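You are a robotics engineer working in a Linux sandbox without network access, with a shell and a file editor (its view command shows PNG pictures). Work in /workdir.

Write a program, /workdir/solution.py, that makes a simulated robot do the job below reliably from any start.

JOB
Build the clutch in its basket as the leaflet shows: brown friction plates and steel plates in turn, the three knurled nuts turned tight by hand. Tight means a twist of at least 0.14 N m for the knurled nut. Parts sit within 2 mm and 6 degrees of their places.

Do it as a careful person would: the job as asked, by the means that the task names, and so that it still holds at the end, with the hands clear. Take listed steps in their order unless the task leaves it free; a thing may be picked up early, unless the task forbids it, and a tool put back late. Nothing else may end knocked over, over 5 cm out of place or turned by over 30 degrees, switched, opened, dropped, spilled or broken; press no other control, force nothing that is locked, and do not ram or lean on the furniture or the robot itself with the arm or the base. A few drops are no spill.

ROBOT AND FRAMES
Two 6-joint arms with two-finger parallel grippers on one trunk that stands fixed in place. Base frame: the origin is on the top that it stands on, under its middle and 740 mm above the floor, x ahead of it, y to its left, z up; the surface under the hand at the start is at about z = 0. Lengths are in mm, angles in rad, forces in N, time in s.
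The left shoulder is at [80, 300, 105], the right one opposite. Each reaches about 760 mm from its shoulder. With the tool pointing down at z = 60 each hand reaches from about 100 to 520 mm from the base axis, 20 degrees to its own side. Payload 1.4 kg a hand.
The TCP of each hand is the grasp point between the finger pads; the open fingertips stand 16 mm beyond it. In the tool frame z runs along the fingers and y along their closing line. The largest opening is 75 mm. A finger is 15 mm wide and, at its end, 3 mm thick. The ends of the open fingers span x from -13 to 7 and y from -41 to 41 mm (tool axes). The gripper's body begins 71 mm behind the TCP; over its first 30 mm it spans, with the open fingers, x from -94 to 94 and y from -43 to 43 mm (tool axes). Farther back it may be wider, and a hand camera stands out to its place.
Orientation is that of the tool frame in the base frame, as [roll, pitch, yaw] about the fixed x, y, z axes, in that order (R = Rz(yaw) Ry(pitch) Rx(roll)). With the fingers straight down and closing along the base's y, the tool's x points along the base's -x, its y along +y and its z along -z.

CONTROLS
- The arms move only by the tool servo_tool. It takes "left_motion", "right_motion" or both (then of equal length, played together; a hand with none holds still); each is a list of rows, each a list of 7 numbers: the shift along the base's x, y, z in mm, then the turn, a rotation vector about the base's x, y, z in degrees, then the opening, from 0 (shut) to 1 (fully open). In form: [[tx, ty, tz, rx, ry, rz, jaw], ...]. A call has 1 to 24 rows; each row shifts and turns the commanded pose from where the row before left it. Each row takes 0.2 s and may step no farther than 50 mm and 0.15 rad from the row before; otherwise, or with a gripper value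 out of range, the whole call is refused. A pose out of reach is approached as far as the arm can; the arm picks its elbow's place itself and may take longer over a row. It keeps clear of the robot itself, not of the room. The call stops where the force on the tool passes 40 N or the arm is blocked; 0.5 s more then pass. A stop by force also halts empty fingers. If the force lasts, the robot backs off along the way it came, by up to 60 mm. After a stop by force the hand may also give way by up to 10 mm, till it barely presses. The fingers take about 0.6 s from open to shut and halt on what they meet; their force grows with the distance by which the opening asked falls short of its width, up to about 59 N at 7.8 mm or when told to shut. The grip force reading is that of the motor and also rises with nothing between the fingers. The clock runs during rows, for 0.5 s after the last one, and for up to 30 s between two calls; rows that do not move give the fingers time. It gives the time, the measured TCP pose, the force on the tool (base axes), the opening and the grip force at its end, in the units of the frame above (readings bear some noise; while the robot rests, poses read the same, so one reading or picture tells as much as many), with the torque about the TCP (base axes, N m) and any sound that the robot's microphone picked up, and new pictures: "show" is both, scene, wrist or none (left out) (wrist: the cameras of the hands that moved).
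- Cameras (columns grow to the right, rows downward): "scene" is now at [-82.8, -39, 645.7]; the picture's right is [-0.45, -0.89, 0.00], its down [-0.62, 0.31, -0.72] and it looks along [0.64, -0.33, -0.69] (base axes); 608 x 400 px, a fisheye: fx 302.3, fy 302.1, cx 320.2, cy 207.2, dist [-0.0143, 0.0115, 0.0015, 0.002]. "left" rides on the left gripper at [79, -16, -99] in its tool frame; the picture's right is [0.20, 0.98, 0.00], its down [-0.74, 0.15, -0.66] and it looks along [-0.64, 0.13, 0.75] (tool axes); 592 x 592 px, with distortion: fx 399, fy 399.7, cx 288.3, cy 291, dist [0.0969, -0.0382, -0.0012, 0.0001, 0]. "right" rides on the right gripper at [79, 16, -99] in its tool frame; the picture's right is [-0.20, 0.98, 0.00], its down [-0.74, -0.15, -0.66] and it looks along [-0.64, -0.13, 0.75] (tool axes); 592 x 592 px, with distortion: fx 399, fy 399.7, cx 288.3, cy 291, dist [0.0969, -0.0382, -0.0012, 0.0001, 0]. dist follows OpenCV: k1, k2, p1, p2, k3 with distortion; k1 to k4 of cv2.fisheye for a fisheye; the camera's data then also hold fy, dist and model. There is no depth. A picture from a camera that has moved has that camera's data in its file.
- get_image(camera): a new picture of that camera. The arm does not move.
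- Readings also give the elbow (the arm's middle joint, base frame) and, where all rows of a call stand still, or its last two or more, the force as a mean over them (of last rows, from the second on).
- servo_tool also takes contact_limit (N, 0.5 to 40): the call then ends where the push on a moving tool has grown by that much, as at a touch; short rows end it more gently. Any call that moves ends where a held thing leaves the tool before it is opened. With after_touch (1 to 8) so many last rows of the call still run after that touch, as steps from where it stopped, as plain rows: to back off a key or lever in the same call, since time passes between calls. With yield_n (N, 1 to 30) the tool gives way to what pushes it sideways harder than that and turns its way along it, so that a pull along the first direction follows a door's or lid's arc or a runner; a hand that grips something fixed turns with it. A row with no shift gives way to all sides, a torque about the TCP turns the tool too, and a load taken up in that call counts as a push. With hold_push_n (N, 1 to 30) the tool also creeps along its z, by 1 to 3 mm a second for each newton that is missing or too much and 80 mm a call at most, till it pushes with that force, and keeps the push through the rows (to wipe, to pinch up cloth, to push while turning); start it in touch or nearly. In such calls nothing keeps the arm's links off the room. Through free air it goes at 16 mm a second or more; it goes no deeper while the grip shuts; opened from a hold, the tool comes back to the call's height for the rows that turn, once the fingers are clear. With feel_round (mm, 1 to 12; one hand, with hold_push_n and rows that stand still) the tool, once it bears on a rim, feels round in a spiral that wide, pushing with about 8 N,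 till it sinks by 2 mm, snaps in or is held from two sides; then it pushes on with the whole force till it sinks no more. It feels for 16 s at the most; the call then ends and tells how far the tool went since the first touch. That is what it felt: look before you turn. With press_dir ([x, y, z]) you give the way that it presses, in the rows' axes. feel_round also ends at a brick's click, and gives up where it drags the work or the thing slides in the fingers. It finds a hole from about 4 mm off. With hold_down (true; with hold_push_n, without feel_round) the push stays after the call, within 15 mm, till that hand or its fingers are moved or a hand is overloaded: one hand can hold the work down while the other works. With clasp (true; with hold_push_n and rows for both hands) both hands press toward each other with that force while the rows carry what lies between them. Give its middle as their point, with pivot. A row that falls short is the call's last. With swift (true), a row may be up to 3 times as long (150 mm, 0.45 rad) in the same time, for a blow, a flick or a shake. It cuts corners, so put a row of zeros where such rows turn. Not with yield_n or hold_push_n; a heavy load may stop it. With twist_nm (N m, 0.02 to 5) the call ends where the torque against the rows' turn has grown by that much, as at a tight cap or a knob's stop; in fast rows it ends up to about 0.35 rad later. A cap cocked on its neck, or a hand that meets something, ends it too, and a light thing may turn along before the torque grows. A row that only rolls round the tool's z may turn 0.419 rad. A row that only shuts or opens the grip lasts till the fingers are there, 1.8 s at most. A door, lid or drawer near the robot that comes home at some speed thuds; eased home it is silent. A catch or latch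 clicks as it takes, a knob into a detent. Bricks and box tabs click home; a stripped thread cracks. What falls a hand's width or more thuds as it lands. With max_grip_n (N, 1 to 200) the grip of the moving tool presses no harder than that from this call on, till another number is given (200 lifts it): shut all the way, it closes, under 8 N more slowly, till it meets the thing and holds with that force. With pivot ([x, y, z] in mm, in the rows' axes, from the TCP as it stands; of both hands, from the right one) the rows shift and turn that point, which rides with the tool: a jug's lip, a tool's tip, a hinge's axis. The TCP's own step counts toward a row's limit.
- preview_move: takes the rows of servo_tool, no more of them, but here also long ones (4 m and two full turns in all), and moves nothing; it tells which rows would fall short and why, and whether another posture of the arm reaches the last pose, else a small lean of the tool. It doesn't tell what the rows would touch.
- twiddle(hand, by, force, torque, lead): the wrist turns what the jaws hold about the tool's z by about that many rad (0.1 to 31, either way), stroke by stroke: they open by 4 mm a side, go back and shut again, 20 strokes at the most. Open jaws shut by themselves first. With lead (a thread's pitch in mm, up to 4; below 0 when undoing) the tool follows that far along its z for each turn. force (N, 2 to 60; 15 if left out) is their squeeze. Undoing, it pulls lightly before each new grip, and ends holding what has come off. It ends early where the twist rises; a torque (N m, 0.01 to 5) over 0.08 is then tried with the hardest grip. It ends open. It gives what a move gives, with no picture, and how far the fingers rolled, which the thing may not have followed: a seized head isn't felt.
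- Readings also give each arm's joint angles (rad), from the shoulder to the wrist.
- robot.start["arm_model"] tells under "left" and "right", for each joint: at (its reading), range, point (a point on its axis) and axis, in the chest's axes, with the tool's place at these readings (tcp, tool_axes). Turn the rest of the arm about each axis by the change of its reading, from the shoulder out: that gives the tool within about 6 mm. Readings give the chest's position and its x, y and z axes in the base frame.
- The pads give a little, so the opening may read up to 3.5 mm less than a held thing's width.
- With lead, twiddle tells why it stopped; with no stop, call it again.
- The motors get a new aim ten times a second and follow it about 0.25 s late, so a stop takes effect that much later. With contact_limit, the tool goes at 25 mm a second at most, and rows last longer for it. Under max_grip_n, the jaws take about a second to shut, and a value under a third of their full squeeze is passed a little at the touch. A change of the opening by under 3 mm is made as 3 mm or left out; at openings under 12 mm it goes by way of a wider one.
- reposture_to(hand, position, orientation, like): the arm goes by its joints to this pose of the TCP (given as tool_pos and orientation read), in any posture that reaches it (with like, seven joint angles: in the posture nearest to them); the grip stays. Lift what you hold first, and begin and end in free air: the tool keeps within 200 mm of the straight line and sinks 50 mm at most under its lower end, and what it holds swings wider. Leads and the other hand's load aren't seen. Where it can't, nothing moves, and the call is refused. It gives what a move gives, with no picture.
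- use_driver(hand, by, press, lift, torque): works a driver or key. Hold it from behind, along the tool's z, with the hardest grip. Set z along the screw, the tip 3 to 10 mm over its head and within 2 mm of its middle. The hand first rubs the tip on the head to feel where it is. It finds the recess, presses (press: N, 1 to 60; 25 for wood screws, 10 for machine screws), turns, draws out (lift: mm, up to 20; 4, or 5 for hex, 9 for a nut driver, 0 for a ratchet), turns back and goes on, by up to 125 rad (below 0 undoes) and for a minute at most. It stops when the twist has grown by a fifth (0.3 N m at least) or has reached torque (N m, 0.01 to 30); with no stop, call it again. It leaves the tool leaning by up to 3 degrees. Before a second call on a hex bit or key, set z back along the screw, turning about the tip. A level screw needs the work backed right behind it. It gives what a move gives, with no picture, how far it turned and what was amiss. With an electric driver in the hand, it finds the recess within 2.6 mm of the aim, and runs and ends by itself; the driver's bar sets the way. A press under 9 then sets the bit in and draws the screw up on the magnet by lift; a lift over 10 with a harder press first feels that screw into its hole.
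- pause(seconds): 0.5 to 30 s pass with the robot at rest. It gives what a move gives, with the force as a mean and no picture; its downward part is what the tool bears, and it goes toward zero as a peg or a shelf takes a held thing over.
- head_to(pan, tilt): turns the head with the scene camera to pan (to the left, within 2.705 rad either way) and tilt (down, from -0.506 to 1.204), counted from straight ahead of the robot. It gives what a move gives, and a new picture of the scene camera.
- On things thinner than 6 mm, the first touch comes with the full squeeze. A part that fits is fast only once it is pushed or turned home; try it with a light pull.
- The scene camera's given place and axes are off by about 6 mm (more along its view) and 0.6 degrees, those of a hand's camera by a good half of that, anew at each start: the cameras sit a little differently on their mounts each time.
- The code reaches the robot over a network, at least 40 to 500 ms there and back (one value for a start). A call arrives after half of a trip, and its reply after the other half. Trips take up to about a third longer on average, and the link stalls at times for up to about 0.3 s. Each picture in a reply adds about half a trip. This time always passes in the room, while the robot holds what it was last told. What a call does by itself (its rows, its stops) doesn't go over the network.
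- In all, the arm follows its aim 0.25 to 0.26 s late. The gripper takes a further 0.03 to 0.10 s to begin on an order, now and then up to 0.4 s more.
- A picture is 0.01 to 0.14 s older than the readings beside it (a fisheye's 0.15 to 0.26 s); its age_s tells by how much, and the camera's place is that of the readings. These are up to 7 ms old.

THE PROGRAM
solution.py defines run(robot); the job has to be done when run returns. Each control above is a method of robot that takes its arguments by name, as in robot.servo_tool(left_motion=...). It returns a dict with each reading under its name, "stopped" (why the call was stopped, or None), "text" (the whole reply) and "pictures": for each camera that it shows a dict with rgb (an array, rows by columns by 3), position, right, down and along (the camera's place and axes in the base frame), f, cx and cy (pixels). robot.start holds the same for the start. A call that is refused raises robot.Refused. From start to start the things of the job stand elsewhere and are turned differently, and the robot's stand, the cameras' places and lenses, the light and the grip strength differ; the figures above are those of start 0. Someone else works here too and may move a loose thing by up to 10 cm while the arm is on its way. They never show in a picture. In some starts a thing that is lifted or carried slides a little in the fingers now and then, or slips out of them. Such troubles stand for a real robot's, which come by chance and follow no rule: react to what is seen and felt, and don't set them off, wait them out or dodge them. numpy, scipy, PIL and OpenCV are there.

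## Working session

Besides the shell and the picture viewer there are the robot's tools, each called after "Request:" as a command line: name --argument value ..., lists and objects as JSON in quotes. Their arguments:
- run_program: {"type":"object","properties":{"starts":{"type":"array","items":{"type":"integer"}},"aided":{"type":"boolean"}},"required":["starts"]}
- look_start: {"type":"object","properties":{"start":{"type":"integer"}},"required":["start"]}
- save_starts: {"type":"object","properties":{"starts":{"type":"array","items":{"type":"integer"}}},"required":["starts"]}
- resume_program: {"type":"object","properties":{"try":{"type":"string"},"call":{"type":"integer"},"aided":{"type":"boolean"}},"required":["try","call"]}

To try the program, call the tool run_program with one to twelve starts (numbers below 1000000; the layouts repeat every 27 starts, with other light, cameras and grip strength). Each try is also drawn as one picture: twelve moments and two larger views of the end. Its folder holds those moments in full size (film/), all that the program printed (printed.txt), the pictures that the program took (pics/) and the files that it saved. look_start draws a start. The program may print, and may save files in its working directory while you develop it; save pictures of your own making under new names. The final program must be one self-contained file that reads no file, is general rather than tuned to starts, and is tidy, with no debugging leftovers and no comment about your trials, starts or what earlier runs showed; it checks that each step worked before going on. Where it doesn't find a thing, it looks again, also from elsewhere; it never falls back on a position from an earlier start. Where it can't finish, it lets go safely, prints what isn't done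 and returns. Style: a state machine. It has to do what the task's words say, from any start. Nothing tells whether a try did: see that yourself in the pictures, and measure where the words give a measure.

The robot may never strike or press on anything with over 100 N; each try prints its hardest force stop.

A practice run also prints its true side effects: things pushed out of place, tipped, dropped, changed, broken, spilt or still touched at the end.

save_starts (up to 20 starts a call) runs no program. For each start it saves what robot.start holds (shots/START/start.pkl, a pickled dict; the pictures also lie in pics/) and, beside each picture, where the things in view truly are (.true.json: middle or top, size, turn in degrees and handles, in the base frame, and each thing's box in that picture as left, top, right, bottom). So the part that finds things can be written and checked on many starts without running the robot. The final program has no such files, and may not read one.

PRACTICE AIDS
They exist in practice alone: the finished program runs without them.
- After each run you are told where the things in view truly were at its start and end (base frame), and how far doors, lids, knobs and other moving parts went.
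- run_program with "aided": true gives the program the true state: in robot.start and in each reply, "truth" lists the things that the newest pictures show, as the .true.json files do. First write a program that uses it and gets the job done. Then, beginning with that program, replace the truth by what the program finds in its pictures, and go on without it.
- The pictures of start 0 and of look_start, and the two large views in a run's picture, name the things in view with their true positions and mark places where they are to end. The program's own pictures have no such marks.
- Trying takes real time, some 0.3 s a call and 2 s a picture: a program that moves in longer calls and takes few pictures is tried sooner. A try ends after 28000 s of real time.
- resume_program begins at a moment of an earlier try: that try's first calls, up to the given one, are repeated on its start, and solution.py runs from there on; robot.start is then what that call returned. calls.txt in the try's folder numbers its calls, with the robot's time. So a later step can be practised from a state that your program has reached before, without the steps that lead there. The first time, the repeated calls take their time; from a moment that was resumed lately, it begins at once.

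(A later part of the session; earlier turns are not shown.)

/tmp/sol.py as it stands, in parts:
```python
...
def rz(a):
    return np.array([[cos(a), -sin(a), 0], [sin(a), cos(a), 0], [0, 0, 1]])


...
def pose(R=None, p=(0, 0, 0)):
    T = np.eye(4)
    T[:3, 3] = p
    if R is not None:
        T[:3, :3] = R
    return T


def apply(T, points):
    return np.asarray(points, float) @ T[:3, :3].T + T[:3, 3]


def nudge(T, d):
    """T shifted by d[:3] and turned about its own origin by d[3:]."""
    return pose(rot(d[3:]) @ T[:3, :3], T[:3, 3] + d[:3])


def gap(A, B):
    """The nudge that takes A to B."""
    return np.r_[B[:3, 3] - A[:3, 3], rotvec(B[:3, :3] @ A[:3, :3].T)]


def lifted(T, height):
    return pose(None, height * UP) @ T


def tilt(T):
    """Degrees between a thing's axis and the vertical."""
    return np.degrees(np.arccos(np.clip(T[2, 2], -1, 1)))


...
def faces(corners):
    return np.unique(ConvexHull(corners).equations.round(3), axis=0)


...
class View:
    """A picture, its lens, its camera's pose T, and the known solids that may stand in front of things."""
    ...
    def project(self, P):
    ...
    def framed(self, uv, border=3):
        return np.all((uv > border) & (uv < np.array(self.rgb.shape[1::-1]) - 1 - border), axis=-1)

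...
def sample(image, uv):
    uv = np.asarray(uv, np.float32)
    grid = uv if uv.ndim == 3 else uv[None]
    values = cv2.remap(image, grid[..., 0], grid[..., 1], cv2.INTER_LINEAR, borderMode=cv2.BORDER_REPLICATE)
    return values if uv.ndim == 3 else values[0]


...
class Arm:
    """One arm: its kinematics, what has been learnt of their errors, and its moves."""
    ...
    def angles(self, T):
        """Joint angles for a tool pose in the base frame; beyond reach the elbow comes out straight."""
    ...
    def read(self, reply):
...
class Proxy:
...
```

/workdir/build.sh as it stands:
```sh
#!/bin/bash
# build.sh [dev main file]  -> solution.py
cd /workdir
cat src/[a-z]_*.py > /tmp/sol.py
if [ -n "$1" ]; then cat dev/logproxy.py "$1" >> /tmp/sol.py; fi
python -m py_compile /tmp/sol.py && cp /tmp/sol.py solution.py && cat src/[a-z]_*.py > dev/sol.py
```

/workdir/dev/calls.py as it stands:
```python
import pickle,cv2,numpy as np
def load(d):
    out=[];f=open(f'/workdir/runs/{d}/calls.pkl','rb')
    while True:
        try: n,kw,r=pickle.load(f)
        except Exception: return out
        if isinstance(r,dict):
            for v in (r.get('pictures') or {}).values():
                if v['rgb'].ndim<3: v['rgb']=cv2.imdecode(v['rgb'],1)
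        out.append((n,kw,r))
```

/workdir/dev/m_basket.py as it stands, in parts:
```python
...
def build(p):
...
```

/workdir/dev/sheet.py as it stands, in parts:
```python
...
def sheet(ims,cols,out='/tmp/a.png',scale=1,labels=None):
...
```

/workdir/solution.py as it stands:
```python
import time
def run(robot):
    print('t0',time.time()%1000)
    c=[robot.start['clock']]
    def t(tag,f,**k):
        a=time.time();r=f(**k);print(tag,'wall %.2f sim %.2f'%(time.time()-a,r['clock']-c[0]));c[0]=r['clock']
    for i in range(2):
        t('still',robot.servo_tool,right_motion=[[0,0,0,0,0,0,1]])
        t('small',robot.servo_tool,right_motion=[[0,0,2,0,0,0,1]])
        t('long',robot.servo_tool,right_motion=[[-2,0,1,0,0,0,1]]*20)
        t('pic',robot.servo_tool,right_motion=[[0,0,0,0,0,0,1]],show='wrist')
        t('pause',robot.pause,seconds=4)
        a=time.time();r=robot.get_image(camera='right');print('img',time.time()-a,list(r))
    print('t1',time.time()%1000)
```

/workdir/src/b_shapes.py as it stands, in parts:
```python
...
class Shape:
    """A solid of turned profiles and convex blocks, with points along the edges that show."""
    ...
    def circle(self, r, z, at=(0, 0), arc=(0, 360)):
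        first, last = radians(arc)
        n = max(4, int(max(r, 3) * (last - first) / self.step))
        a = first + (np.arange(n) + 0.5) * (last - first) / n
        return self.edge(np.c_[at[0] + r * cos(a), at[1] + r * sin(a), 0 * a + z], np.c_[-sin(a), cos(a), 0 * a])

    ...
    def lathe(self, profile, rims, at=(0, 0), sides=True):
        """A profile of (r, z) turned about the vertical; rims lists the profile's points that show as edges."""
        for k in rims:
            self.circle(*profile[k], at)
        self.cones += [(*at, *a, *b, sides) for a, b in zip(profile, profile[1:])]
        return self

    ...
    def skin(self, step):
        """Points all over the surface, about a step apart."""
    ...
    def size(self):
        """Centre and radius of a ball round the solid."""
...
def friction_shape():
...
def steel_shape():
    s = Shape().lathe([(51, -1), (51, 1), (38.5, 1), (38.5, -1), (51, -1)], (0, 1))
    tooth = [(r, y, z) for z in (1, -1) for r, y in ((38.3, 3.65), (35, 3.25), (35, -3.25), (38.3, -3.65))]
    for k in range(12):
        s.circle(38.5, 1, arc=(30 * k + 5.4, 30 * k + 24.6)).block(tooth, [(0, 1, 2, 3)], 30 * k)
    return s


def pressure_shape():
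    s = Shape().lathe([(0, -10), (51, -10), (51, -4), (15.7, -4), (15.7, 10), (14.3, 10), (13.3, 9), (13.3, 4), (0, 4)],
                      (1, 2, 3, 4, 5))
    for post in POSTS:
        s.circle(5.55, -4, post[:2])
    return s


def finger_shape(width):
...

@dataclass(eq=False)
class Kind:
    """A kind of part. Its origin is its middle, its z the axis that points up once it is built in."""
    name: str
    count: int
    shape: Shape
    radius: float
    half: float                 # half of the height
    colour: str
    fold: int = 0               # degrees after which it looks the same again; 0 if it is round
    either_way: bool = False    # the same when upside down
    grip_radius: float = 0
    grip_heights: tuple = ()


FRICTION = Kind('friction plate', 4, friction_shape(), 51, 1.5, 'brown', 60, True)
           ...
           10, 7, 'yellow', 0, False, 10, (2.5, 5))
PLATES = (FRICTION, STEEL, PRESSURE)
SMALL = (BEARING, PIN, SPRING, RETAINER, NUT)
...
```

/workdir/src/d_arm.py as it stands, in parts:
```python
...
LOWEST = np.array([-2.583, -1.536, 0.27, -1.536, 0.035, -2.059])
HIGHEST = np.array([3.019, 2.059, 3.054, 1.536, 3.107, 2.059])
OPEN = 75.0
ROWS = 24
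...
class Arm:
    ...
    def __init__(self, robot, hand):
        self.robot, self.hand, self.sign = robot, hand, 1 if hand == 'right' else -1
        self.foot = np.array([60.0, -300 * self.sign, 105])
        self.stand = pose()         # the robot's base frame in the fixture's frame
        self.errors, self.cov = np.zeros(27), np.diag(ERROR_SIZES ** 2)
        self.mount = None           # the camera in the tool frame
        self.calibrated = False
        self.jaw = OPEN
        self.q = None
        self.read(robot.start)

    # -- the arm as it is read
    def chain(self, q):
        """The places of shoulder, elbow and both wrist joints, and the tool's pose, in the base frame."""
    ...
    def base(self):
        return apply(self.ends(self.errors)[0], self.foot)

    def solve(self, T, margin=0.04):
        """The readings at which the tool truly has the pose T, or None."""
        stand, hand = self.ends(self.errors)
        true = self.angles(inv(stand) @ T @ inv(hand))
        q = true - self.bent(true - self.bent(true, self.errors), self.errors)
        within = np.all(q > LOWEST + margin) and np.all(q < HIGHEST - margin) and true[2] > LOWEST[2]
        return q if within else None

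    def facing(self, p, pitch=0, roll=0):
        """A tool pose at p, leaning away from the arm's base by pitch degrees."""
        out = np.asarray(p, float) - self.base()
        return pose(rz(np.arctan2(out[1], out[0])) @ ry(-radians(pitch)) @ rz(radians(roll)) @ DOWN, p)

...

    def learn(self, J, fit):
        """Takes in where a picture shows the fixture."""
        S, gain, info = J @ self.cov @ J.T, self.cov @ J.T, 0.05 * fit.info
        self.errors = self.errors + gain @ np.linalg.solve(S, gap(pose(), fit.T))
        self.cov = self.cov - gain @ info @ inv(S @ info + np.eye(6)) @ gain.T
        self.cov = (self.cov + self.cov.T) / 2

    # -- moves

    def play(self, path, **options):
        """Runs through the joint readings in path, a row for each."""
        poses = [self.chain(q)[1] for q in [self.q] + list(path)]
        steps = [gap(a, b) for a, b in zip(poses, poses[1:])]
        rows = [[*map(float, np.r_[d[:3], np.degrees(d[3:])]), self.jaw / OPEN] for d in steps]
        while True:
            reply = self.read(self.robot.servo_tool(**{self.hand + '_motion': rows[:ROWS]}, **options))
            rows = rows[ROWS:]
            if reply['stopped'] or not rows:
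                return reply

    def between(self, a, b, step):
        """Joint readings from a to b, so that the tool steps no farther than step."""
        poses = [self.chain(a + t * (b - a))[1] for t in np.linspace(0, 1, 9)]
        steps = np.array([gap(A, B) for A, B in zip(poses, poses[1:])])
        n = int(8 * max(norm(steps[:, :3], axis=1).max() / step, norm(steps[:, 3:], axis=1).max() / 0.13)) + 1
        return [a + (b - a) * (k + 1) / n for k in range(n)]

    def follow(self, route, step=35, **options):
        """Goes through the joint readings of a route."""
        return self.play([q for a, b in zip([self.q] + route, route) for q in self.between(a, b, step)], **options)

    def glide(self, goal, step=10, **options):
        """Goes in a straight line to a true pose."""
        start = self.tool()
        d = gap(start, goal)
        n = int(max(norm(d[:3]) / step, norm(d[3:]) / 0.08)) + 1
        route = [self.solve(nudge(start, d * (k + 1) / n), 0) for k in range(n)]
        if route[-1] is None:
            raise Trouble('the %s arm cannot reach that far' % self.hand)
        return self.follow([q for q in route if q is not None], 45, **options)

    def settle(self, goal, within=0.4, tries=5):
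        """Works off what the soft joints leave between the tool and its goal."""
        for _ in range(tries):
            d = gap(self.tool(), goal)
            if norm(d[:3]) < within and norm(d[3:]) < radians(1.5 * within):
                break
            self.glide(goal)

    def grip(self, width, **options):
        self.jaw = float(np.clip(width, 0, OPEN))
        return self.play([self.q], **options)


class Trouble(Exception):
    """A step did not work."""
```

```bash
cd /workdir; grep -h "^t[01]" runs/010_*/printed.txt; cat runs/010_start1/printed.txt
```

```text
t0 850.8487684726715
t1 908.8688127994537
t0 850.1124317646027
t1 902.3484320640564
t0 850.4926693439484
t1 903.4275200366974
t0 850.6476409435272
t1 897.5548846721649
t0 850.8487684726715
still wall 1.61 sim 0.90
small wall 1.59 sim 1.20
long wall 8.40 sim 4.90
pic wall 5.69 sim 1.10
pause wall 7.30 sim 5.10
img 4.105514287948608 ['stopped', 'text', 'taken', 'pictures']
still wall 1.79 sim 1.80
small wall 1.97 sim 1.10
long wall 9.19 sim 4.90
pic wall 5.11 sim 1.10
pause wall 7.51 sim 5.10
img 3.7526285648345947 ['stopped', 'text', 'taken', 'pictures']
t1 908.8688127994537
```

```bash
cd /workdir
python - <<'E'
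import sys;sys.path.insert(0,'/workdir/dev')
from calls import *
from sol import *
np.set_printoptions(precision=1,suppress=True,linewidth=200)
C=load('009_start1')
class R: start=C[0][2]
a=Arm(R,'right');aim=a.reading.copy();qa0=a.q.copy();q0=a.q.copy()
for k,(n,kw,r) in enumerate(C[1:60],1):
    for row in kw['right_motion']: aim=nudge(aim,np.r_[row[:3],radians(row[3:6])])
    a.read(r);qa=a.angles(aim)
    if k>9: print(k,len(kw['right_motion']),'cmd',(qa-qa0)*1e3,'moved',(a.q-q0)*1e3,'lag',(qa-a.q)*1e3)
    qa0,q0=qa,a.q.copy()
E
```

```text
10 4 cmd [ 333.3  115.5 -181.6  263.7   -5.2  -11.8] moved [ 332.5  112.5 -179.4  258.3   -6.9  -16. ] lag [-0.6  2.6  0.9 -1.4 -2.   0.7]
11 2 cmd [  2.  140.8  36.7 -29.8   1.6   5.2] moved [  4.5 143.4  30.4 -26.    3.3   8.4] lag [-3.1  0.   7.3 -5.2 -3.7 -2.5]
12 1 cmd [0. 0. 0. 0. 0. 0.] moved [-0.3  0.   0.2 -2.3 -0.  -0.3] lag [-2.7 -0.   7.  -2.9 -3.7 -2.2]
13 1 cmd [0. 0. 0. 0. 0. 0.] moved [-1.9  0.8  0.5 -0.2 -4.   0.1] lag [-0.9 -0.9  6.5 -2.6  0.3 -2.3]
14 2 cmd [-21.  -15.4  24.7 -16.1  -2.9 147. ] moved [-18.6  -7.6  26.2 -14.6   0.2 147. ] lag [-3.3 -8.6  5.  -4.1 -2.7 -2.3]
15 1 cmd [-2.  -7.4 -1.4 -1.4 -2.1  0.8] moved [-2.  -3.9 -0.9 -4.4 -0.9  0. ] lag [ -3.2 -12.1   4.5  -1.1  -4.   -1.6]
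16 1 cmd [ 0.1 -3.4 -0.5  3.  -1.1  0.8] moved [ 0.7 -4.8  1.6  0.1 -0.6 -0.3] lag [ -3.8 -10.8   2.5   1.8  -4.5  -0.4]
17 3 cmd [   0.     9.1   96.7 -103.5   -0.4    1.8] moved [ -2.   -0.8  93.2 -99.6  -1.1   0.1] lag [-1.7 -0.9  6.  -2.  -3.8  1.3]
18 1 cmd [ 2.2 11.4  1.6 -3.1  1.   2.1] moved [-1.2 11.2  3.6 -2.9 -1.6  2.7] lag [ 1.6 -0.7  4.  -2.1 -1.1  0.6]
19 1 cmd [ 3.4  0.3 -2.  -0.   2.8 -0.6] moved [ 1.4 -0.4  0.4 -1.   0.2 -0.6] lag [ 3.6 -0.   1.5 -1.2  1.5  0.6]
20 1 cmd [ 2.   0.7 -2.4  1.   2.6  0. ] moved [ 0.6 -1.   1.2 -0.2 -0.   0.6] lag [ 5.   1.7 -2.1  0.   4.2  0.1]
21 1 cmd [ 1.4  1.7 -3.6  1.2  2.7 -0.5] moved [ 4.6 -1.6  2.5 -6.2  5.4  4.6] lag [ 1.8  5.1 -8.2  7.5  1.5 -5. ]
22 1 cmd [-3.1  3.4 -6.1  7.4 -2.6 -5. ] moved [ -2.8   6.5 -14.2  12.    2.   -7.8] lag [ 1.5  2.  -0.   2.9 -3.1 -2.2]
23 3 cmd [ -0.1   4.6  43.6 -47.7  -4.6   3. ] moved [  2.5   1.9  40.  -41.7  -6.1   0.5] lag [-1.1  4.6  3.5 -3.1 -1.6  0.3]
24 1 cmd [-2.5  2.8  3.6 -5.9  1.6  2.7] moved [-2.   6.9  0.7 -3.3  3.1  5. ] lag [-1.6  0.4  6.4 -5.8 -3.1 -1.9]
25 1 cmd [-0.5 -4.2  2.9 -2.7 -1.4 -2.2] moved [-0.2 -2.4  3.5 -5.   0.5 -0.2] lag [-1.9 -1.3  5.9 -3.4 -5.1 -3.9]
26 1 cmd [-0.3 -1.7 -0.6  2.4 -1.9 -2. ] moved [-1.2  1.8 -1.6  3.8 -0.4 -1.3] lag [-1.  -4.8  6.9 -4.9 -6.6 -4.7]
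27 1 cmd [ 1.  -3.5  1.1 -1.4 -1.5 -0.7] moved [ 0.3 -3.4  7.9 -9.  -3.5  0.3] lag [-0.3 -4.9  0.1  2.7 -4.6 -5.7]
28 1 cmd [ 0.7 -0.  -6.9  7.6  2.1 -1. ] moved [-1.2 -1.4 -0.5  3.8 -0.2 -1.2] lag [ 1.6 -3.5 -6.4  6.4 -2.3 -5.5]
29 1 cmd [0. 0. 0. 0. 0. 0.] moved [ 0.2  0.8 -1.7  1.  -0.5 -6.8] lag [ 1.4 -4.3 -4.6  5.5 -1.8  1.3]
30 5 cmd [   1.   -14.2 -139.6  152.5    2.8    6.3] moved [   1.9   -9.9 -142.8  153.9    2.5    5.9] lag [ 0.5 -8.6 -1.5  4.1 -1.4  1.8]
31 1 cmd [0. 0. 0. 0. 0. 0.] moved [ 0.  -0.5  0.5 -1.   0.2 -0.9] lag [ 0.5 -8.2 -2.   5.1 -1.6  2.8]
32 3 cmd [  13.3 -266.6  108.8 -102.6   -2.5 -152.2] moved [   9.3 -260.8   97.8  -92.6   -6.6 -148. ] lag [  4.5 -13.9   9.   -4.9   2.6  -1.4]
33 6 cmd [-482.5  -69.1  171.7  160.7    8.8 -329.4] moved [-481.8  -74.6  181.2  145.6   17.2 -329.7] lag [ 3.9 -8.4 -0.4 10.2 -5.8 -1.1]
34 1 cmd [ 2.7  7.5 -7.3 11.3 -3.2  4. ] moved [ 2.2  2.  -3.6 17.1 -1.9  2.5] lag [ 4.4 -2.9 -4.1  4.5 -7.1  0.5]
35 1 cmd [ 0.5  5.5 -3.7 -5.7 -1.2  1.5] moved [ 2.8  3.4 -4.1 -3.3 -3.7  0.6] lag [ 2.1 -0.8 -3.8  2.  -4.7  1.4]
36 1 cmd [0. 0. 0. 0. 0. 0.] moved [-1.1 -1.1  1.1 -1.8 -0.6 -1.1] lag [ 3.2  0.3 -4.8  3.8 -4.1  2.5]
37 4 cmd [   1.5    4.6  147.  -152.     3.2    1.2] moved [   4.6    5.2  141.1 -150.6    2.4    4.5] lag [ 0.1 -0.3  1.1  2.4 -3.2 -0.8]
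38 1 cmd [-3.4  0.5  4.7 -1.   1.1 -2.8] moved [-1.7 -1.5  9.6 -4.6 -0.7 -1.6] lag [-1.6  1.6 -3.8  5.9 -1.4 -2. ]
39 1 cmd [-1.8  2.  -5.   3.6  1.8 -1.1] moved [-2.6  1.3 -3.   4.6  1.2 -2.5] lag [-0.8  2.3 -5.7  4.9 -0.8 -0.6]
40 1 cmd [ 0.8  0.7 -1.9 -1.   0.6  1.4] moved [ 0.4  2.7 -5.1  1.4 -0.4  0.4] lag [-0.4  0.3 -2.6  2.5  0.2  0.5]
41 1 cmd [0. 0. 0. 0. 0. 0.] moved [0. 0. 0. 0. 0. 0.] lag [-0.4  0.3 -2.6  2.5  0.2  0.5]
42 1 cmd [ -1.3   7.   28.  -36.1   3.7   2.2] moved [ -2.4  12.2  13.2 -26.2   4.5   7.7] lag [ 0.6 -4.9 12.3 -7.3 -0.6 -5. ]
43 1 cmd [ 1.2 -5.3 14.9 -9.8 -0.9 -5.4] moved [  1.1  -2.2  17.9 -14.3  -3.2  -7.8] lag [ 0.7 -8.   9.2 -2.8  1.7 -2.5]
44 1 cmd [ 0.1 -3.4 -2.8  4.5  2.2  2.5] moved [ 1.6 -2.9  0.3  1.6  2.8  0.6] lag [-0.8 -8.5  6.2  0.   1.2 -0.7]
45 1 cmd [-1.5 -0.5 -2.9  2.8 -0.6  1.8] moved [-2.5  0.4 -0.3  2.9 -1.9 -2.5] lag [ 0.2 -9.4  3.6  0.   2.5  3.6]
46 1 cmd [ 1.1 -1.  -2.5 -0.1  1.3  4.3] moved [ 0.9 -2.6  1.7 -2.4  2.4  8.8] lag [ 0.5 -7.7 -0.7  2.4  1.5 -0.8]
47 1 cmd [ 0.3  1.5 -4.1  2.4 -1.2 -4.5] moved [ 1.1  1.1 -5.9  4.8 -0.1  1.1] lag [-0.3 -7.3  1.1 -0.1  0.4 -6.4]
48 1 cmd [0. 0. 0. 0. 0. 0.] moved [ 0.2  0.3 -0.3  0.1 -0.   0.2] lag [-0.5 -7.6  1.4 -0.1  0.4 -6.6]
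49 1 cmd [  0.6   2.8   9.5 -13.8   0.2  -5.1] moved [ 0.4 -0.2  1.7 -9.4  1.8 -6.7] lag [-0.3 -4.6  9.2 -4.5 -1.2 -4.9]
50 1 cmd [ 0.2  2.9  7.8 -4.3 -1.7  1.7] moved [-0.7  0.6  4.5 -3.7 -3.6 -1.7] lag [ 0.6 -2.3 12.4 -5.1  0.8 -1.6]
51 1 cmd [ 0.9  2.2  3.4 -0.6  1.9  3.4] moved [ 1.1  1.2  1.4  1.8 -0.6  2.1] lag [ 0.5 -1.2 14.5 -7.6  3.3 -0.3]
52 1 cmd [-0.1  0.9  2.1 -2.4  2.5  1.2] moved [ 0.9 -1.1  3.5 -2.4 -0.1  0.9] lag [-0.6  0.8 13.1 -7.6  6.  -0. ]
53 1 cmd [-1.1  1.9 -1.2 -0.   2.6  0.3] moved [-2.6 -2.4  3.2 -2.7 -0.8  1.4] lag [ 0.9  5.2  8.6 -5.   9.3 -1.1]
54 1 cmd [ 1.5  4.2 -4.3  2.6  3.4 -1. ] moved [ 3.3  2.7 -3.1  3.5  3.1  2.4] lag [-0.9  6.7  7.5 -5.9  9.6 -4.5]
55 1 cmd [0. 0. 0. 0. 0. 0.] moved [ 1.2 -0.4 -3.6  5.9 -2.6  2.2] lag [ -2.1   7.1  11.  -11.8  12.2  -6.7]
56 5 cmd [  -4.   -13.3 -176.1  186.9    2.9   -6.7] moved [  -4.1   -1.5 -161.2  170.2    7.   -13.8] lag [-2.  -4.7 -3.8  5.   8.1  0.3]
57 1 cmd [0. 0. 0. 0. 0. 0.] moved [-0.4  1.1 -2.7  2.9  7.7  2.8] lag [-1.7 -5.9 -1.1  2.1  0.4 -2.4]
58 3 cmd [-43.9  10.1 -50.8  32.3 -17.6 326.4] moved [-41.    3.6 -50.7  32.7 -10.9 322.9] lag [-4.5  0.6 -1.2  1.7 -6.3  1. ]
59 1 cmd [-3.4  5.2  1.6 -1.1 -8.4  2.8] moved [ -7.9   7.8  -3.5   0.1 -13.    2.1] lag [-0.1 -1.9  3.9  0.5 -1.7  1.7]
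```

```bash
cd /workdir; cat > dev/exp2.py <<'E'
def run(robot):
    robot=Proxy(robot);arm=Arm(robot,'right');rng=np.random.default_rng(1)
    aim=[arm.reading.copy()]
    def rows(Ts):
        out=[]
        for T in Ts:
            d=gap(aim[0],T);aim[0]=T;out.append([*map(float,np.r_[d[:3],np.degrees(d[3:])]),1])
        arm.read(robot.servo_tool(right_motion=out))
    def line(T,step):
        d=gap(aim[0],T);n=int(max(norm(d[:3])/step,norm(d[3:])/.12))+1
        return [nudge(aim[0],d*(k+1)/n) for k in range(n)]
    def err(G): d=gap(G,arm.reading);return np.r_[d[:3],np.degrees(d[3:])]
    res={}
    for k in range(20):
        G=arm.facing(np.array([270,-330,110])+rng.normal(size=3)*[15,15,5],0,rng.normal()*15)
        mode='ABCD'[k%4];q=arm.angles(G)
        rows(line(lifted(G,35),35));L=line(lifted(G,4),12)+[lifted(G,2),G]
        if mode=='B': L+=[arm.chain(q+a*1e-3*np.array([1,1,-1.5,1.5,1.5,1.5]))[1] for a in(8,-6,4,-2,0)]
        if mode=='C': L+=[G]*5
        if mode=='D': L+=[arm.chain(q+a*1e-3*np.array([1,1,-1.5,1.5,1.5,1.5]))[1] for a in(6,6,-3,-3,0)]
        rows(L);E=[err(G)]
        for i in range(3):
            rows([nudge(aim[0],.7*gap(arm.reading,G))]*(1 if mode in 'AB' else 3));E.append(err(G))
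        res.setdefault(mode,[]).append(E)
    for m,E in res.items():
        E=np.array(E);print(m,'mean0',E[:,0].mean(0),'sd0',E[:,0].std(0),'rms xyz',np.sqrt((E[:,:,:3]**2).sum(2).mean(0)),'deg',np.sqrt((E[:,:,3:]**2).sum(2).mean(0)))
E
./build.sh dev/exp2.py
```

```text
(no output)
```

Request:
run_program --starts '[24,7]'

```text
start 24: the program ran to its end; ended at 135 s after 100 calls; force stops 0; side effects: none; picture: runs/011_start24/film.png
truly, at the start (base frame, mm): friction plate middle [243.0, -316.0, 2.0], turned -43.0 degrees; steel clutch plate middle [555.0, -513.0, 13.0], turned -41.0 degrees; friction plate middle [456.0, -414.0, 14.0], turned -51.0 degrees; steel clutch plate middle [322.0, -81.0, 13.0], turned -33.0 degrees; friction plate middle [124.0, -81.0, 14.0], turned -57.0 degrees; steel clutch plate middle [555.0, -315.0, 13.0], turned -25.0 degrees; friction plate middle [223.0, 18.0, 14.0], turned -63.0 degrees; pressure plate middle [649.0, -522.0, 17.0], turned -49.0 degrees; clutch spring middle [300.0, 170.0, 14.0], turned -97.0 degrees; clutch spring middle [347.0, 114.0, 14.0], turned 24.0 degrees; clutch spring middle [170.0, 173.0, 14.0], turned -155.0 degrees; leaflet middle [618.0, 29.0, 133.0], turned -45.0 degrees; clutch basket middle [417.0, -219.0, 55.0], turned -45.0 degrees
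truly, at the end (base frame, mm): friction plate middle [243.0, -316.0, 2.0], turned -43.0 degrees; steel clutch plate middle [555.0, -513.0, 13.0], turned -41.0 degrees; friction plate middle [456.0, -414.0, 14.0], turned -51.0 degrees; steel clutch plate middle [322.0, -81.0, 13.0], turned -33.0 degrees; friction plate middle [124.0, -81.0, 14.0], turned -57.0 degrees; steel clutch plate middle [555.0, -315.0, 13.0], turned -25.0 degrees; friction plate middle [223.0, 18.0, 14.0], turned -63.0 degrees; pressure plate middle [649.0, -522.0, 17.0], turned -49.0 degrees; release bearing middle [473.0, -434.0, 13.0], turned -149.0 degrees; clutch spring middle [300.0, 170.0, 14.0], turned -97.0 degrees; clutch spring middle [347.0, 114.0, 14.0], turned 24.0 degrees; clutch spring middle [170.0, 173.0, 14.0], turned -155.0 degrees; knurled nut middle [594.0, -205.0, 17.0], turned -45.0 degrees; clutch basket middle [417.0, -219.0, 55.0], turned -45.0 degrees; leaflet middle [618.0, 29.0, 133.0], turned -45.0 degrees
A mean0 [-0.2   0.21  1.95  0.04  0.08  0.12] sd0 [0.45 0.47 0.9  0.15 0.13 0.17] rms xyz [2.26 0.94 0.78 1.  ] deg [0.3  0.29 0.38 0.28]
B mean0 [-0.69  0.47  1.25  0.09  0.17  0.14] sd0 [0.47 0.35 0.92 0.13 0.1  0.08] rms xyz [1.86 1.   0.7  0.47] deg [0.3  0.19 0.24 0.17]
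C mean0 [-0.01  0.26  1.73  0.03 -0.03  0.04] sd0 [0.26 0.54 0.67 0.13 0.1  0.07] rms xyz [1.97 0.89 0.64 0.7 ] deg [0.19 0.19 0.19 0.18]
D mean0 [-0.12  0.18  1.26  0.16 -0.04  0.15] sd0 [0.45 0.24 0.87 0.09 0.12 0.09] rms xyz [1.63 1.19 0.7  0.81] deg [0.28 0.21 0.2  0.18]

start 7: the program ran to its end; ended at 170 s after 100 calls; force stops 0; side effects: none; picture: runs/011_start7/film.png
truly, at the start (base frame, mm): friction plate middle [221.0, -342.0, 2.0], turned -62.0 degrees; steel clutch plate middle [555.0, -513.0, 13.0], turned -41.0 degrees; friction plate middle [456.0, -414.0, 14.0], turned -51.0 degrees; steel clutch plate middle [322.0, -81.0, 13.0], turned -33.0 degrees; friction plate middle [124.0, -81.0, 14.0], turned -57.0 degrees; steel clutch plate middle [555.0, -315.0, 13.0], turned -25.0 degrees; friction plate middle [223.0, 18.0, 14.0], turned -63.0 degrees; pressure plate middle [684.0, -470.0, 18.0], turned 29.0 degrees; release bearing middle [653.0, -592.0, 5.0], turned 174.0 degrees; clutch spring middle [123.0, 104.0, 14.0], turned -55.0 degrees; clutch spring middle [410.0, 163.0, 14.0], turned 141.0 degrees; clutch spring middle [278.0, 267.0, 14.0], turned 12.0 degrees; leaflet middle [659.0, -5.0, 133.0], turned -45.0 degrees
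truly, at the end (base frame, mm): friction plate middle [221.0, -342.0, 2.0], turned -62.0 degrees; steel clutch plate middle [555.0, -513.0, 13.0], turned -41.0 degrees; friction plate middle [456.0, -414.0, 14.0], turned -51.0 degrees; steel clutch plate middle [322.0, -81.0, 13.0], turned -33.0 degrees; friction plate middle [124.0, -81.0, 14.0], turned -57.0 degrees; steel clutch plate middle [555.0, -315.0, 13.0], turned -25.0 degrees; friction plate middle [223.0, 18.0, 14.0], turned -63.0 degrees; pressure plate middle [684.0, -470.0, 18.0], turned 29.0 degrees; clutch spring middle [123.0, 104.0, 14.0], turned -55.0 degrees; clutch spring middle [410.0, 163.0, 14.0], turned 141.0 degrees; clutch spring middle [278.0, 267.0, 14.0], turned 12.0 degrees; knurled nut middle [617.0, -382.0, 7.0], turned -125.0 degrees; clutch basket middle [417.0, -219.0, 55.0], turned -45.0 degrees; leaflet middle [659.0, -5.0, 133.0], turned -45.0 degrees
A mean0 [ 0.1  -0.31  2.07  0.05 -0.08 -0.03] sd0 [0.23 0.16 0.61 0.08 0.13 0.17] rms xyz [2.2  0.93 0.83 0.64] deg [0.25 0.26 0.28 0.27]
B mean0 [ 0.25 -0.19  1.09  0.02  0.09 -0.09] sd0 [0.37 0.19 0.48 0.03 0.05 0.08] rms xyz [1.3  1.09 0.79 0.74] deg [0.16 0.17 0.17 0.19]
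C mean0 [ 0.27 -0.38  2.63 -0.02  0.04 -0.08] sd0 [0.27 0.3  0.59 0.07 0.15 0.07] rms xyz [2.77 0.97 0.69 0.79] deg [0.2  0.2  0.2  0.18]
D mean0 [ 0.46 -0.1   1.64 -0.02  0.03 -0.03] sd0 [0.47 0.29 0.99 0.12 0.1  0.13] rms xyz [2.05 0.83 0.83 0.54] deg [0.21 0.17 0.25 0.15]
```

```bash
cd /workdir
python - <<'E'
s=open('src/d_arm.py').read()
a=s.index("    # -- moves");b=s.index("class Trouble")
s=s[:a]+'''    # -- moves

    def play(self, path, trust=0.35, **options):
        """Runs through the joint readings in path, a row for each; with no path it stands still for a row.

        The joints trail their command. A share (trust) of what they then lack is taken as lasting, and is
        made up for in the next move.
        """
        poses = [self.chain(q)[1] for q in path] or [self.aim]
        while True:
            part, poses = poses[:ROWS], poses[ROWS:]
            steps = [gap(a, b) for a, b in zip([self.aim] + part, part)]
            rows = [[*map(float, np.r_[d[:3], np.degrees(d[3:])]), self.jaw / OPEN] for d in steps]
            reply = self.read(self.robot.servo_tool(**{self.hand + '_motion': rows}, **options))
            self.cut_short = reply['stopped'] or next((str(reply[k]) for k in reply if 'out of reach' in k), None)
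            self.aim = self.reading if self.cut_short else part[-1]
            if self.cut_short or not poses:
                self.aim = nudge(self.aim, trust * gap(self.aim, self.reading))
                return reply

    def between(self, a, b, step):
        """Joint readings from a to b, so that the tool steps no farther than step."""
        poses = [self.chain(a + t * (b - a))[1] for t in np.linspace(0, 1, 9)]
        steps = np.array([gap(A, B) for A, B in zip(poses, poses[1:])])
        n = int(8 * max(norm(steps[:, :3], axis=1).max() / step, norm(steps[:, 3:], axis=1).max() / 0.138)) + 1
        return [a + (b - a) * (k + 1) / n for k in range(n)]

    def follow(self, route, step=42, **options):
        """Goes through the joint readings of a route."""
        legs = zip([self.angles(self.aim)] + route, route)
        return self.play([q for a, b in legs for q in self.between(a, b, step)], **options)

    def glide(self, *goals, step=12, **options):
        """Goes in straight lines through true poses."""
        start, route = self.tool(self.angles(self.aim)), []
        for goal in goals:
            d = gap(start, goal)
            n = int(max(norm(d[:3]) / step, norm(d[3:]) / 0.12)) + 1
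            route += [self.solve(nudge(start, d * (k + 1) / n), -0.01) for k in range(n)]
            start = goal
        if route[-1] is None:
            raise Trouble('the %s arm cannot reach that far' % self.hand)
        return self.follow([q for q in route if q is not None], **options)

    def settle(self, goal, sideways, upward, tries=3):
        """Works off what the soft joints leave between the tool and its goal."""
        for _ in range(tries):
            d = gap(goal, self.tool())
            if norm(d[:2]) < sideways and abs(d[2]) < upward and norm(d[3:]) < radians(1):
                break
            self.aim = nudge(self.aim, 0.5 * gap(self.aim, self.reading))
            self.glide(goal)

    def grip(self, width, **options):
        self.jaw = float(np.clip(width, 0, OPEN))
        return self.play([], 0, **options)


'''+s[b:]
s=s.replace("""        self.q = None
        self.read(robot.start)
""","""        self.q = self.cut_short = None
        self.read(robot.start)
        self.aim = self.reading     # where the commands so far would bring the tool, as it is read
""")
open('src/d_arm.py','w').write(s)

s=open('src/b_shapes.py').read()
a=s.index("@dataclass(eq=False)");b=s.index("PLATES = ")
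s=s[:a]+'''def turned(profile, rims):
    return Shape(0.8).lathe(profile, rims)


@dataclass(eq=False)
class Kind:
    """A kind of part. Its origin is its middle, its z the axis that points up once it is built in."""
    name: str
    count: int
    shape: Shape
    radius: float
    half: float                 # half of its height
    colour: str
    bites: tuple                # how far below its top the fingertips reach, best first
    waist: tuple = None         # radius and middle height of the band that the fingers hold
    fold: int = 0               # degrees after which it looks the same again; 0 if it is round
    either_way: bool = True     # the same when upside down


FRICTION = Kind('friction plate', 4, friction_shape(), 51, 1.5, 'brown', (5.5, 2.6), fold=60)
STEEL = Kind('steel plate', 3, steel_shape(), 51, 1, 'metal', (5, 1.7), fold=30)
PRESSURE = Kind('pressure plate', 1, pressure_shape(), 51, 10, 'metal', (10, 7), (15.7, 4), 120, False)
BEARING = Kind('release bearing', 1,
               turned([(5.1, -5), (13, -5), (13, 5), (10.8, 5), (7.35, 5), (5.1, 5), (5.1, -5)], range(6))
               .circle(10.8, -5).circle(7.35, -5), 13, 5, 'metal', (5.5, 7.5, 3.8), (13, 0))
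PIN = Kind('lifter pin', 1,
           turned([(0, -10.25), (4.7, -10.25), (4.7, -1.3), (7.5, -1.3), (7.5, 8.75), (6, 10.25), (0, 10.25)], (1, 3, 5)),
           7.5, 10.25, 'grey', (9, 6), (7.5, 4), either_way=False)
SPRING = Kind('spring', 3, turned([(5.9, -14), (8.5, -14), (8.5, 14), (5.9, 14), (5.9, -14)], range(4)),
              8.5, 14, 'red', (11, 7), (8.5, 5))
RETAINER = Kind('spring retainer', 3,
                turned([(4.5, -2), (10, -2), (10, 2), (4.5, 2), (3.3, 0.8), (3.3, -0.8), (4.5, -2)], range(4)),
                10, 2, 'grey', (6.5, 3.6), (10, 0))
NUT = Kind('knurled nut', 3,
           turned([(3.27, -7), (6.1, -7), (6.1, -3.6), (10, -3.6), (10, 7), (3.27, 7), (3.27, -7)], range(6)),
           10, 7, 'yellow', (9.5, 6), (10, 2), either_way=False)
'''+s[b:]
s+='''
@dataclass(eq=False)
class Part:
    kind: Kind
    T: np.ndarray
    sure: float = 0.0           # pixels to a millimetre in the best picture that its model has fitted
    built: bool = False
    tries: int = 0
    barred: list = field(default_factory=list)   # tool poses that have failed on it

    @property
    def p(self):
        return self.T[:3, 3]

'''
open('src/b_shapes.py','w').write(s)
E
cat > src/e_plan.py <<'E'

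# ---------------------------------------------------------------- room to move

FINGER = finger_shape(0)
BODY = box((-94, 10), (-45, 45), (-71, -180))
FLIP = pose(rx(pi))


def camera_body(sign):
    axes = np.array([[-0.2 * sign, 0.98, 0], [-0.74, -0.15 * sign, -0.66], [-0.64, -0.13 * sign, 0.75]])
    return np.vstack([box((-20, 20), (-18, 22), (0, -24)) @ axes + [79, 16 * sign, -99], box((8, 12), (-20, 20), (-90, -150))])


HAND_CORNERS = {sign: [BODY, camera_body(sign)] for sign in (1, -1)}
HAND_FACES = {sign: [faces(c) for c in corners] for sign, corners in HAND_CORNERS.items()}


def outside(hulls, P):
    """How far each point lies outside the nearest of some convex hulls."""
    return np.min([(planes[:, :3] @ P.T + planes[:, 3:]).max(0) for planes in hulls], axis=0)


def finger_room(P, narrow, wide):
    """How far each point (tool frame) is from the fingers as they go from one opening to another."""
    y = np.abs(P[:, 1]) - narrow / 2
    y = np.where(y < 1.4, y, np.maximum(y - (wide - narrow) / 2, 1.4))
    return outside(FINGER.blocks[:3], np.c_[P[:, 0], y, P[:, 2]])


class Space:
    """Points on all that an arm must keep clear of; they lie close together round the place of work."""

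    def __init__(self, solids, work=None):
        clouds = []
        for shape, T in solids:
            centre, radius = shape.size()
            step, pad = (15, 7) if radius > 170 else (7, 1.5)
            P = apply(T, shape.skin(step))
            if work is not None and radius <= 170 and norm(apply(T, centre) - work) < radius + 70:
                fine = apply(T, shape.skin(2))
                fine = fine[(norm(fine - work, axis=1) < 70) & (fine[:, 2] > work[2] - 20)]
                clouds.append(np.c_[fine, np.zeros(len(fine))])
                P = P[norm(P - work, axis=1) > 66]
            clouds.append(np.c_[P, np.full(len(P), pad)])
        cloud = np.vstack(clouds)
        self.points, self.pads = cloud[cloud[:, 2] > 0.5, :3], cloud[cloud[:, 2] > 0.5, 3]
        self.tree = cKDTree(self.points)
        self.tall = cKDTree(self.points[self.points[:, 2] > 60])

    def near(self, T, centre, radius):
        found = self.tree.query_ball_point(apply(T, centre), radius)
        return apply(inv(T), self.points[found]), self.pads[found]

    def room(self, arm, q, narrow, wide, load=None):
        """The least clearance of the arm at the readings q, with its fingers between two openings."""
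        T, joints = arm.tool(q), arm.joints(q)
        spans = np.linspace(0, 1, 8)[:, None]
        links = [a + spans * (b - a) for a, b in zip(joints, joints[1:])]
        column = arm.base() - spans * 100 * UP
        rooms = [apply(T, np.vstack(HAND_CORNERS[arm.sign]))[:, 2].min() - 1,
                 apply(T, box((-5, 7), (-wide / 2 - 2.8, wide / 2 + 2.8), (16,)))[:, 2].min() + 2.5,
                 outside(HAND_FACES[arm.sign], apply(inv(T), np.vstack([column, links[0]]))).min() - 42,
                 self.tall.query(np.vstack(links), distance_upper_bound=120)[0].min() - 50]
        P, pads = self.near(T, [-20, 0, -20], 105)
        if len(P):
            rooms.append((finger_room(P, narrow, wide) - pads).min())
        P, pads = self.near(T, [0, 0, -120], 150)
        if len(P):
            rooms.append((outside(HAND_FACES[arm.sign], P) - pads).min() - 3)
        if load is not None:
            kind, held = load
            P, pads = self.near(T @ held, [0, 0, 0], kind.radius + 50)
            rooms.append((T @ held)[2, 3] - kind.half - kind.radius * sin(radians(tilt(T @ held))))
            if len(P):
                reach = kind.radius + (6.5 if kind is FRICTION else 0)
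                rooms.append((np.maximum(norm(P[:, :2], axis=1) - reach, np.abs(P[:, 2]) - kind.half) - pads).min())
        return min(rooms)

    def route(self, arm, goal, load=None):
        """Joint readings that lead from where the arm is to the goal, clear of everything."""
        def room(q):
            return self.room(arm, q, arm.width if load else min(arm.width, arm.jaw), max(arm.width, 0 if load else arm.jaw), load)

        start = arm.q
        need = min(20, room(start) - 1, room(goal) - 1)
        ways = [[]] + [[raised(arm, start, h), raised(arm, goal, h)] for h in (30, 60, 100, 150)]
        ways += [[raised(arm, start, h), folded(start[0]), folded(goal[0]), raised(arm, goal, h)] for h in (0, 60, 120)]
        best, best_room = None, -np.inf
        for way in ways:
            least = np.inf
            for q in (q for a, b in zip([start] + way, way + [goal]) for q in arm.between(a, b, 25)):
                least = min(least, room(q))
                if least < min(need, best_room):
                    break
            if least >= need:
                return way + [goal]
            if least > best_room:
                best, best_room = way, least
        if best_room < min(need, 4):
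            raise Trouble('the %s arm finds no free way' % arm.hand)
        return best + [goal]


def folded(turn):
    """Joint readings with the hand drawn in, high over the table."""
    return np.array([turn, 0.0, 1.62, 1.35, pi / 2, 0.0])


def raised(arm, q, height):
    """Joint readings with the tool that much higher: straight up, or else by leaning the shoulder back."""
    straight = arm.solve(lifted(arm.tool(q), height))
    if straight is not None:
        return straight
    lever = max(norm(arm.tool(q)[:2, 3] - arm.base()[:2]) - 20, 150)
    return q - np.array([0, height / lever, 0, 0, 0, 0])


# ---------------------------------------------------------------- grips

@dataclass(eq=False)
class Grip:
    held: np.ndarray            # the part's pose in the tool frame
    width: float                # the opening on the part
    loose: float                # the opening that just frees it
    slant: float                # degrees between the tool and the part's axis
    cost: float

    @property
    def squeeze(self):
        return OPEN if self.loose < self.width else 0.0


def grips(kind):
    """The ways to hold a kind of part: round its waist, or a ring from inside or by its wall."""
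    if kind.waist:
        turns = range(0, kind.fold, 10) if kind.fold else [0]
        spots = [(a, 0, 2 * kind.waist[0], 2 * kind.waist[0] + 9, 0) for a in turns]
    elif kind is FRICTION:
        spots = [(a, 0, 69, 61, 0) for a in range(0, 60, 10)] + [(0, y, 19, 28, 3) for y in (-48, 48)]
    else:
        spots = [(0, y, 16, 25, 0) for y in (-43, 43)]
    widest = 50 if kind in PLATES else 90 if kind.either_way else 175
    slants = [s for a in [0, 8, 15, 22, 30, 36, 41, 45, 49, 53, 60, 75, 90, 105, 120, 135, 150, 165] if a <= widest
              for s in {a, -a}]
    found = []
    for slant, (rank, bite), (turn, y, width, loose, cost) in product(slants, enumerate(kind.bites), spots):
        R = ry(-radians(slant)) @ DOWN
        pad = np.array([0.5 + np.clip(4.2 * sin(radians(slant)), -3, 3), 0, 12.3])
        below = -((np.array([[-5, 0, 16], [7, 0, 16]]) - pad) @ R.T)[:, 2].min()
        height = kind.half - bite + below
        if abs(slant) > 55:
            height, pad = kind.waist[1] + 2 * rank, pad - [0, 0, 1]
        tool = pose(rz(radians(turn))) @ pose(R, np.array([0, y, height]) - R @ pad)
        found.append(Grip(inv(tool), width, loose, slant, cost + 1.5 * rank))
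    return found


GRIPS = {kind: grips(kind) for kind in PLATES + SMALL}


def likenesses(kind, T, toward):
    """The poses in which a part looks as it does at T. A round one's begin with the x axis level, or toward a bearing."""
    found = []
    for S in [T, T @ FLIP] if kind.either_way else [T]:
        if kind.either_way and S[2, 2] < -0.5:
            continue
        if not kind.fold:
            level = np.cross(UP, S[:3, 2]) if 8 < tilt(S) < 172 else np.cross(UP, toward)
            local = S[:3, :3].T @ level
            S = S @ pose(rz(np.arctan2(local[1], local[0]) - pi / 2))
        found += [S @ pose(rz(radians(a))) for a in range(0, 360, kind.fold or 15)]
    return found


@dataclass
class Goal:
    """Where a part is to be let go."""
    T: np.ndarray
    entry: float = 0.0          # how much higher it first meets something
    fall: float = 0.0           # how much higher it may be let go
    cost: float = 0.0
    seat: bool = False          # its place in the clutch, not a spot on the table


@dataclass
class Plan:
    cost: float
    arm: Arm
    grip: Grip
    take: np.ndarray            # the part's pose as it is taken
    goal: Goal
    put: np.ndarray             # the part's pose as it is let go


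def posture_cost(arm, q):
    near_limit = np.maximum(0.2 - np.minimum(q - LOWEST, HIGHEST - q), 0)
    return 0.5 * q[5] ** 2 + 2 * (q[4] - pi / 2) ** 2 + 40 * (near_limit ** 2).sum()


def cramped(room):
    return np.inf if room < 0.3 else 0.6 * max(4 - room, 0) ** 2


def best_put(arm, kind, grip, goal, space):
    """The cost and the pose of the best way to let a gripped part go at a goal."""
    options = []
    for T in likenesses(kind, goal.T, goal.T[:3, 3] - arm.base()):
        tool = T @ inv(grip.held)
        q = arm.solve(tool) if tool[2, 2] < -0.45 else None
        if q is not None and arm.solve(lifted(tool, goal.entry + 5)) is not None:
            options.append((posture_cost(arm, q), T))
    best = np.inf, None
    for cost, T in sorted(options, key=lambda o: o[0])[:10]:
        for fall in np.arange(0, goal.fall + 0.1, 1.5):
            q = arm.solve(lifted(T @ inv(grip.held), fall))
            if cost + 0.5 * fall >= best[0] or q is None:
                break
            room = space.room(arm, q, *sorted((grip.width, grip.loose))) + (1.5 if goal.fall else 0)
            if cost + 0.5 * fall + cramped(room) < best[0]:
                best = cost + 0.5 * fall + cramped(room), lifted(T, fall)
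    return best


def make_plan(arm, part, goals, solids, bound=np.inf):
    """The cheapest way for an arm to bring a part to one of the goals, if one is cheaper than bound."""
    kind, here = part.kind, Space(solids, part.p)
    poses = likenesses(kind, part.T, part.p - arm.base())
    own = kind.shape.skin(2)
    options = []
    for grip in GRIPS[kind]:
        least = grip.cost + min(goal.cost + slant_cost(kind, grip, goal) for goal in goals)
        for T in poses if least < bound else []:
            tool = T @ inv(grip.held)
            q = arm.solve(tool, 0.02) if tool[2, 2] < -0.5 and abs(tool[2, 1]) < 0.5 else None
            if q is not None and all(norm(gap(tool, bad) / [4, 4, 2, .2, .2, .2]) > 1 for bad in part.barred):
                cost = posture_cost(arm, q) + 5 * (1 + tool[2, 2]) + 12 * tool[2, 1] ** 2
                options.append((least + cost, grip.cost + cost, grip, T, q))
    best, puts, spaces = None, {}, {}
    for least, cost, grip, T, q in sorted(options, key=lambda o: o[0]):
        if least >= bound:
            break
        if puts.get(grip, (0,))[0] + cost >= bound:
            continue
        if kind in PLATES and finger_room(apply(grip.held, own), grip.loose, grip.loose).min() < 1.5:
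            puts[grip] = np.inf, None, None
            continue
        openings = sorted((grip.width, grip.loose))
        cost += cramped(here.room(arm, q, *openings))
        if cost >= bound or min(here.room(arm, raised(arm, q, h), *openings) for h in (12, 28, HOVER)) < 0.3:
            continue
        if grip not in puts:
            puts[grip] = np.inf, None, None
            for k, goal in enumerate(goals):
                extra = goal.cost + slant_cost(kind, grip, goal)
                if extra < min(puts[grip][0], bound):
                    if k not in spaces:
                        spaces[k] = Space(solids, goal.T[:3, 3])
                    put_cost, put = best_put(arm, kind, grip, goal, spaces[k])
                    if put_cost + extra < puts[grip][0]:
                        puts[grip] = put_cost + extra, goal, put
        if cost + puts[grip][0] < bound:
            bound = cost + puts[grip][0]
            best = Plan(bound, arm, grip, T, *puts[grip][1:])
    return best


def slant_cost(kind, grip, goal):
    """Parts go into the clutch best with the tool along their axis; a nut has to be turned that way."""
    if not goal.seat:
        return abs(grip.slant) / 40 if tilt(goal.T) < 45 else 0
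    if abs(grip.slant) > (16 if kind is NUT else 42):
        return np.inf
    return abs(grip.slant) / (1 if kind is NUT else 10 if kind in (FRICTION, STEEL) else 4)


HOVER = 45.0

E
```

```text
(no output)
```

```bash
cd /workdir; cat src/[a-z]_*.py > dev/sol.py; cat > /tmp/t.py <<'E'
import sys;sys.path.insert(0,'/workdir/dev')
from sol import *;from sheet import *;import pickle
np.set_printoptions(precision=2,suppress=True,linewidth=200)
def chroma(rgb,s=1.):
    g=np.log(cv2.GaussianBlur(rgb.astype(np.float32),(0,0),s)+6)
    return np.dstack([g[...,0]-g[...,1],g[...,2]-g[...,1],g[...,1]])
o=[]
for s in range(0,29,2):
    d=pickle.load(open(f'/workdir/shots/{s}/start.pkl','rb'));row=[]
    for c in('scene','right'):
        v=View(d['pictures'][c]);C=chroma(v.rgb)
        X,Y=np.meshgrid(np.arange(100,520,6),np.arange(-420,200,6));uv=v.project(np.c_[X.ravel(),Y.ravel(),0*X.ravel()]);uv=uv[v.framed(uv)]
        S=sample(C,uv);S=S[(S[:,2]>4)&(S[:,0]+S[:,1]/2<-.05)&(S[:,0]>-.4)];row+=[np.median(S,0),S[:,:2].std(0)]
    print(s,*row)
ims=[]
for run,b in(('007_start1',(290,-100)),):
    L=pickle.load(open(f'/workdir/runs/{run}/log.pkl','rb'))
    for e in [e for e in L if e['tag']=='scene' or 'scene' in e['r'].get('pictures',{})][1:4]:
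        v=View(e['r']['pictures']['scene']);v.T=pose(None,(-290,100,0))@v.T
        X,Y=np.meshgrid(np.arange(600,-500,-2.),np.arange(800,-800,-2.),indexing='ij');im=sample(v.rgb,v.project(np.dstack([X,Y,0*X]))).copy()
        im[::50,:]=im[::50,:]//2+[127,0,0];im[:,::50]=im[:,::50]//2+[127,0,0];ims.append(im)
d=pickle.load(open(f'/workdir/shots/7/start.pkl','rb'));v=View(d['pictures']['scene']);v.T=inv(pose(rz(pi/4),(417,-219,0)))@v.T
im=sample(v.rgb,v.project(np.dstack([X,Y,0*X]))).copy();im[::50,:]=im[::50,:]//2+[127,0,0];im[:,::50]=im[:,::50]//2+[127,0,0];ims.append(im)
sheet(ims,2)
E
python /tmp/t.py
```

```text
0 [-0.06 -0.08  4.8 ] [0.05 0.09] [-0.12 -0.05  4.89] [0.06 0.13]
2 [-0.1  -0.04  4.77] [0.05 0.08] [-0.08 -0.06  4.97] [0.06 0.17]
4 [-0.11 -0.08  4.56] [0.06 0.07] [-0.13 -0.06  4.89] [0.06 0.12]
6 [-0.03 -0.08  4.77] [0.05 0.07] [-0.07 -0.06  4.92] [0.04 0.11]
8 [-0.26  0.04  4.71] [0.07 0.07] [-0.11 -0.05  4.66] [0.06 0.1 ]
10 [-0.1  -0.04  4.79] [0.04 0.05] [-0.11 -0.01  5.05] [0.01 0.  ]
12 [-0.11 -0.02  4.87] [0.05 0.07] [-0.08 -0.07  4.87] [0.04 0.11]
14 [-0.07 -0.04  4.81] [0.04 0.06] [-0.14 -0.03  4.92] [0.05 0.06]
16 [-0.07 -0.08  4.83] [0.05 0.06] [nan nan nan] [nan nan]
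18 [-0.08 -0.02  4.79] [0.05 0.09] [-0.07 -0.04  4.89] [0.07 0.18]
20 [-0.09 -0.09  4.76] [0.06 0.09] [-0.09 -0.04  4.83] [0.07 0.18]
22 [-0.09 -0.04  4.83] [0.05 0.08] [-0.05 -0.07  5.05] [0.05 0.14]
24 [-0.08 -0.01  4.86] [0.04 0.06] [-0.08  0.    5.01] [0.01 0.01]
26 [-0.07 -0.06  4.77] [0.05 0.09] [-0.04 -0.07  4.97] [0.05 0.15]
28 [-0.1  -0.02  4.62] [0.05 0.08] [-0.07 -0.07  4.68] [0.07 0.19]
numpy/_core/fromnumeric.py:3860: RuntimeWarning: Mean of empty slice.
  return _methods._mean(a, axis=axis, dtype=dtype,
numpy/_core/_methods.py:136: RuntimeWarning: invalid value encountered in divide
  ret = um.true_divide(
numpy/_core/_methods.py:222: RuntimeWarning: Degrees of freedom <= 0 for slice
  ret = _var(a, axis=axis, dtype=dtype, out=out, ddof=ddof,
numpy/_core/_methods.py:180: RuntimeWarning: invalid value encountered in divide
  arrmean = um.true_divide(arrmean, div, out=arrmean,
numpy/_core/_methods.py:211: RuntimeWarning: invalid value encountered in divide
  ret = um.true_divide(
```

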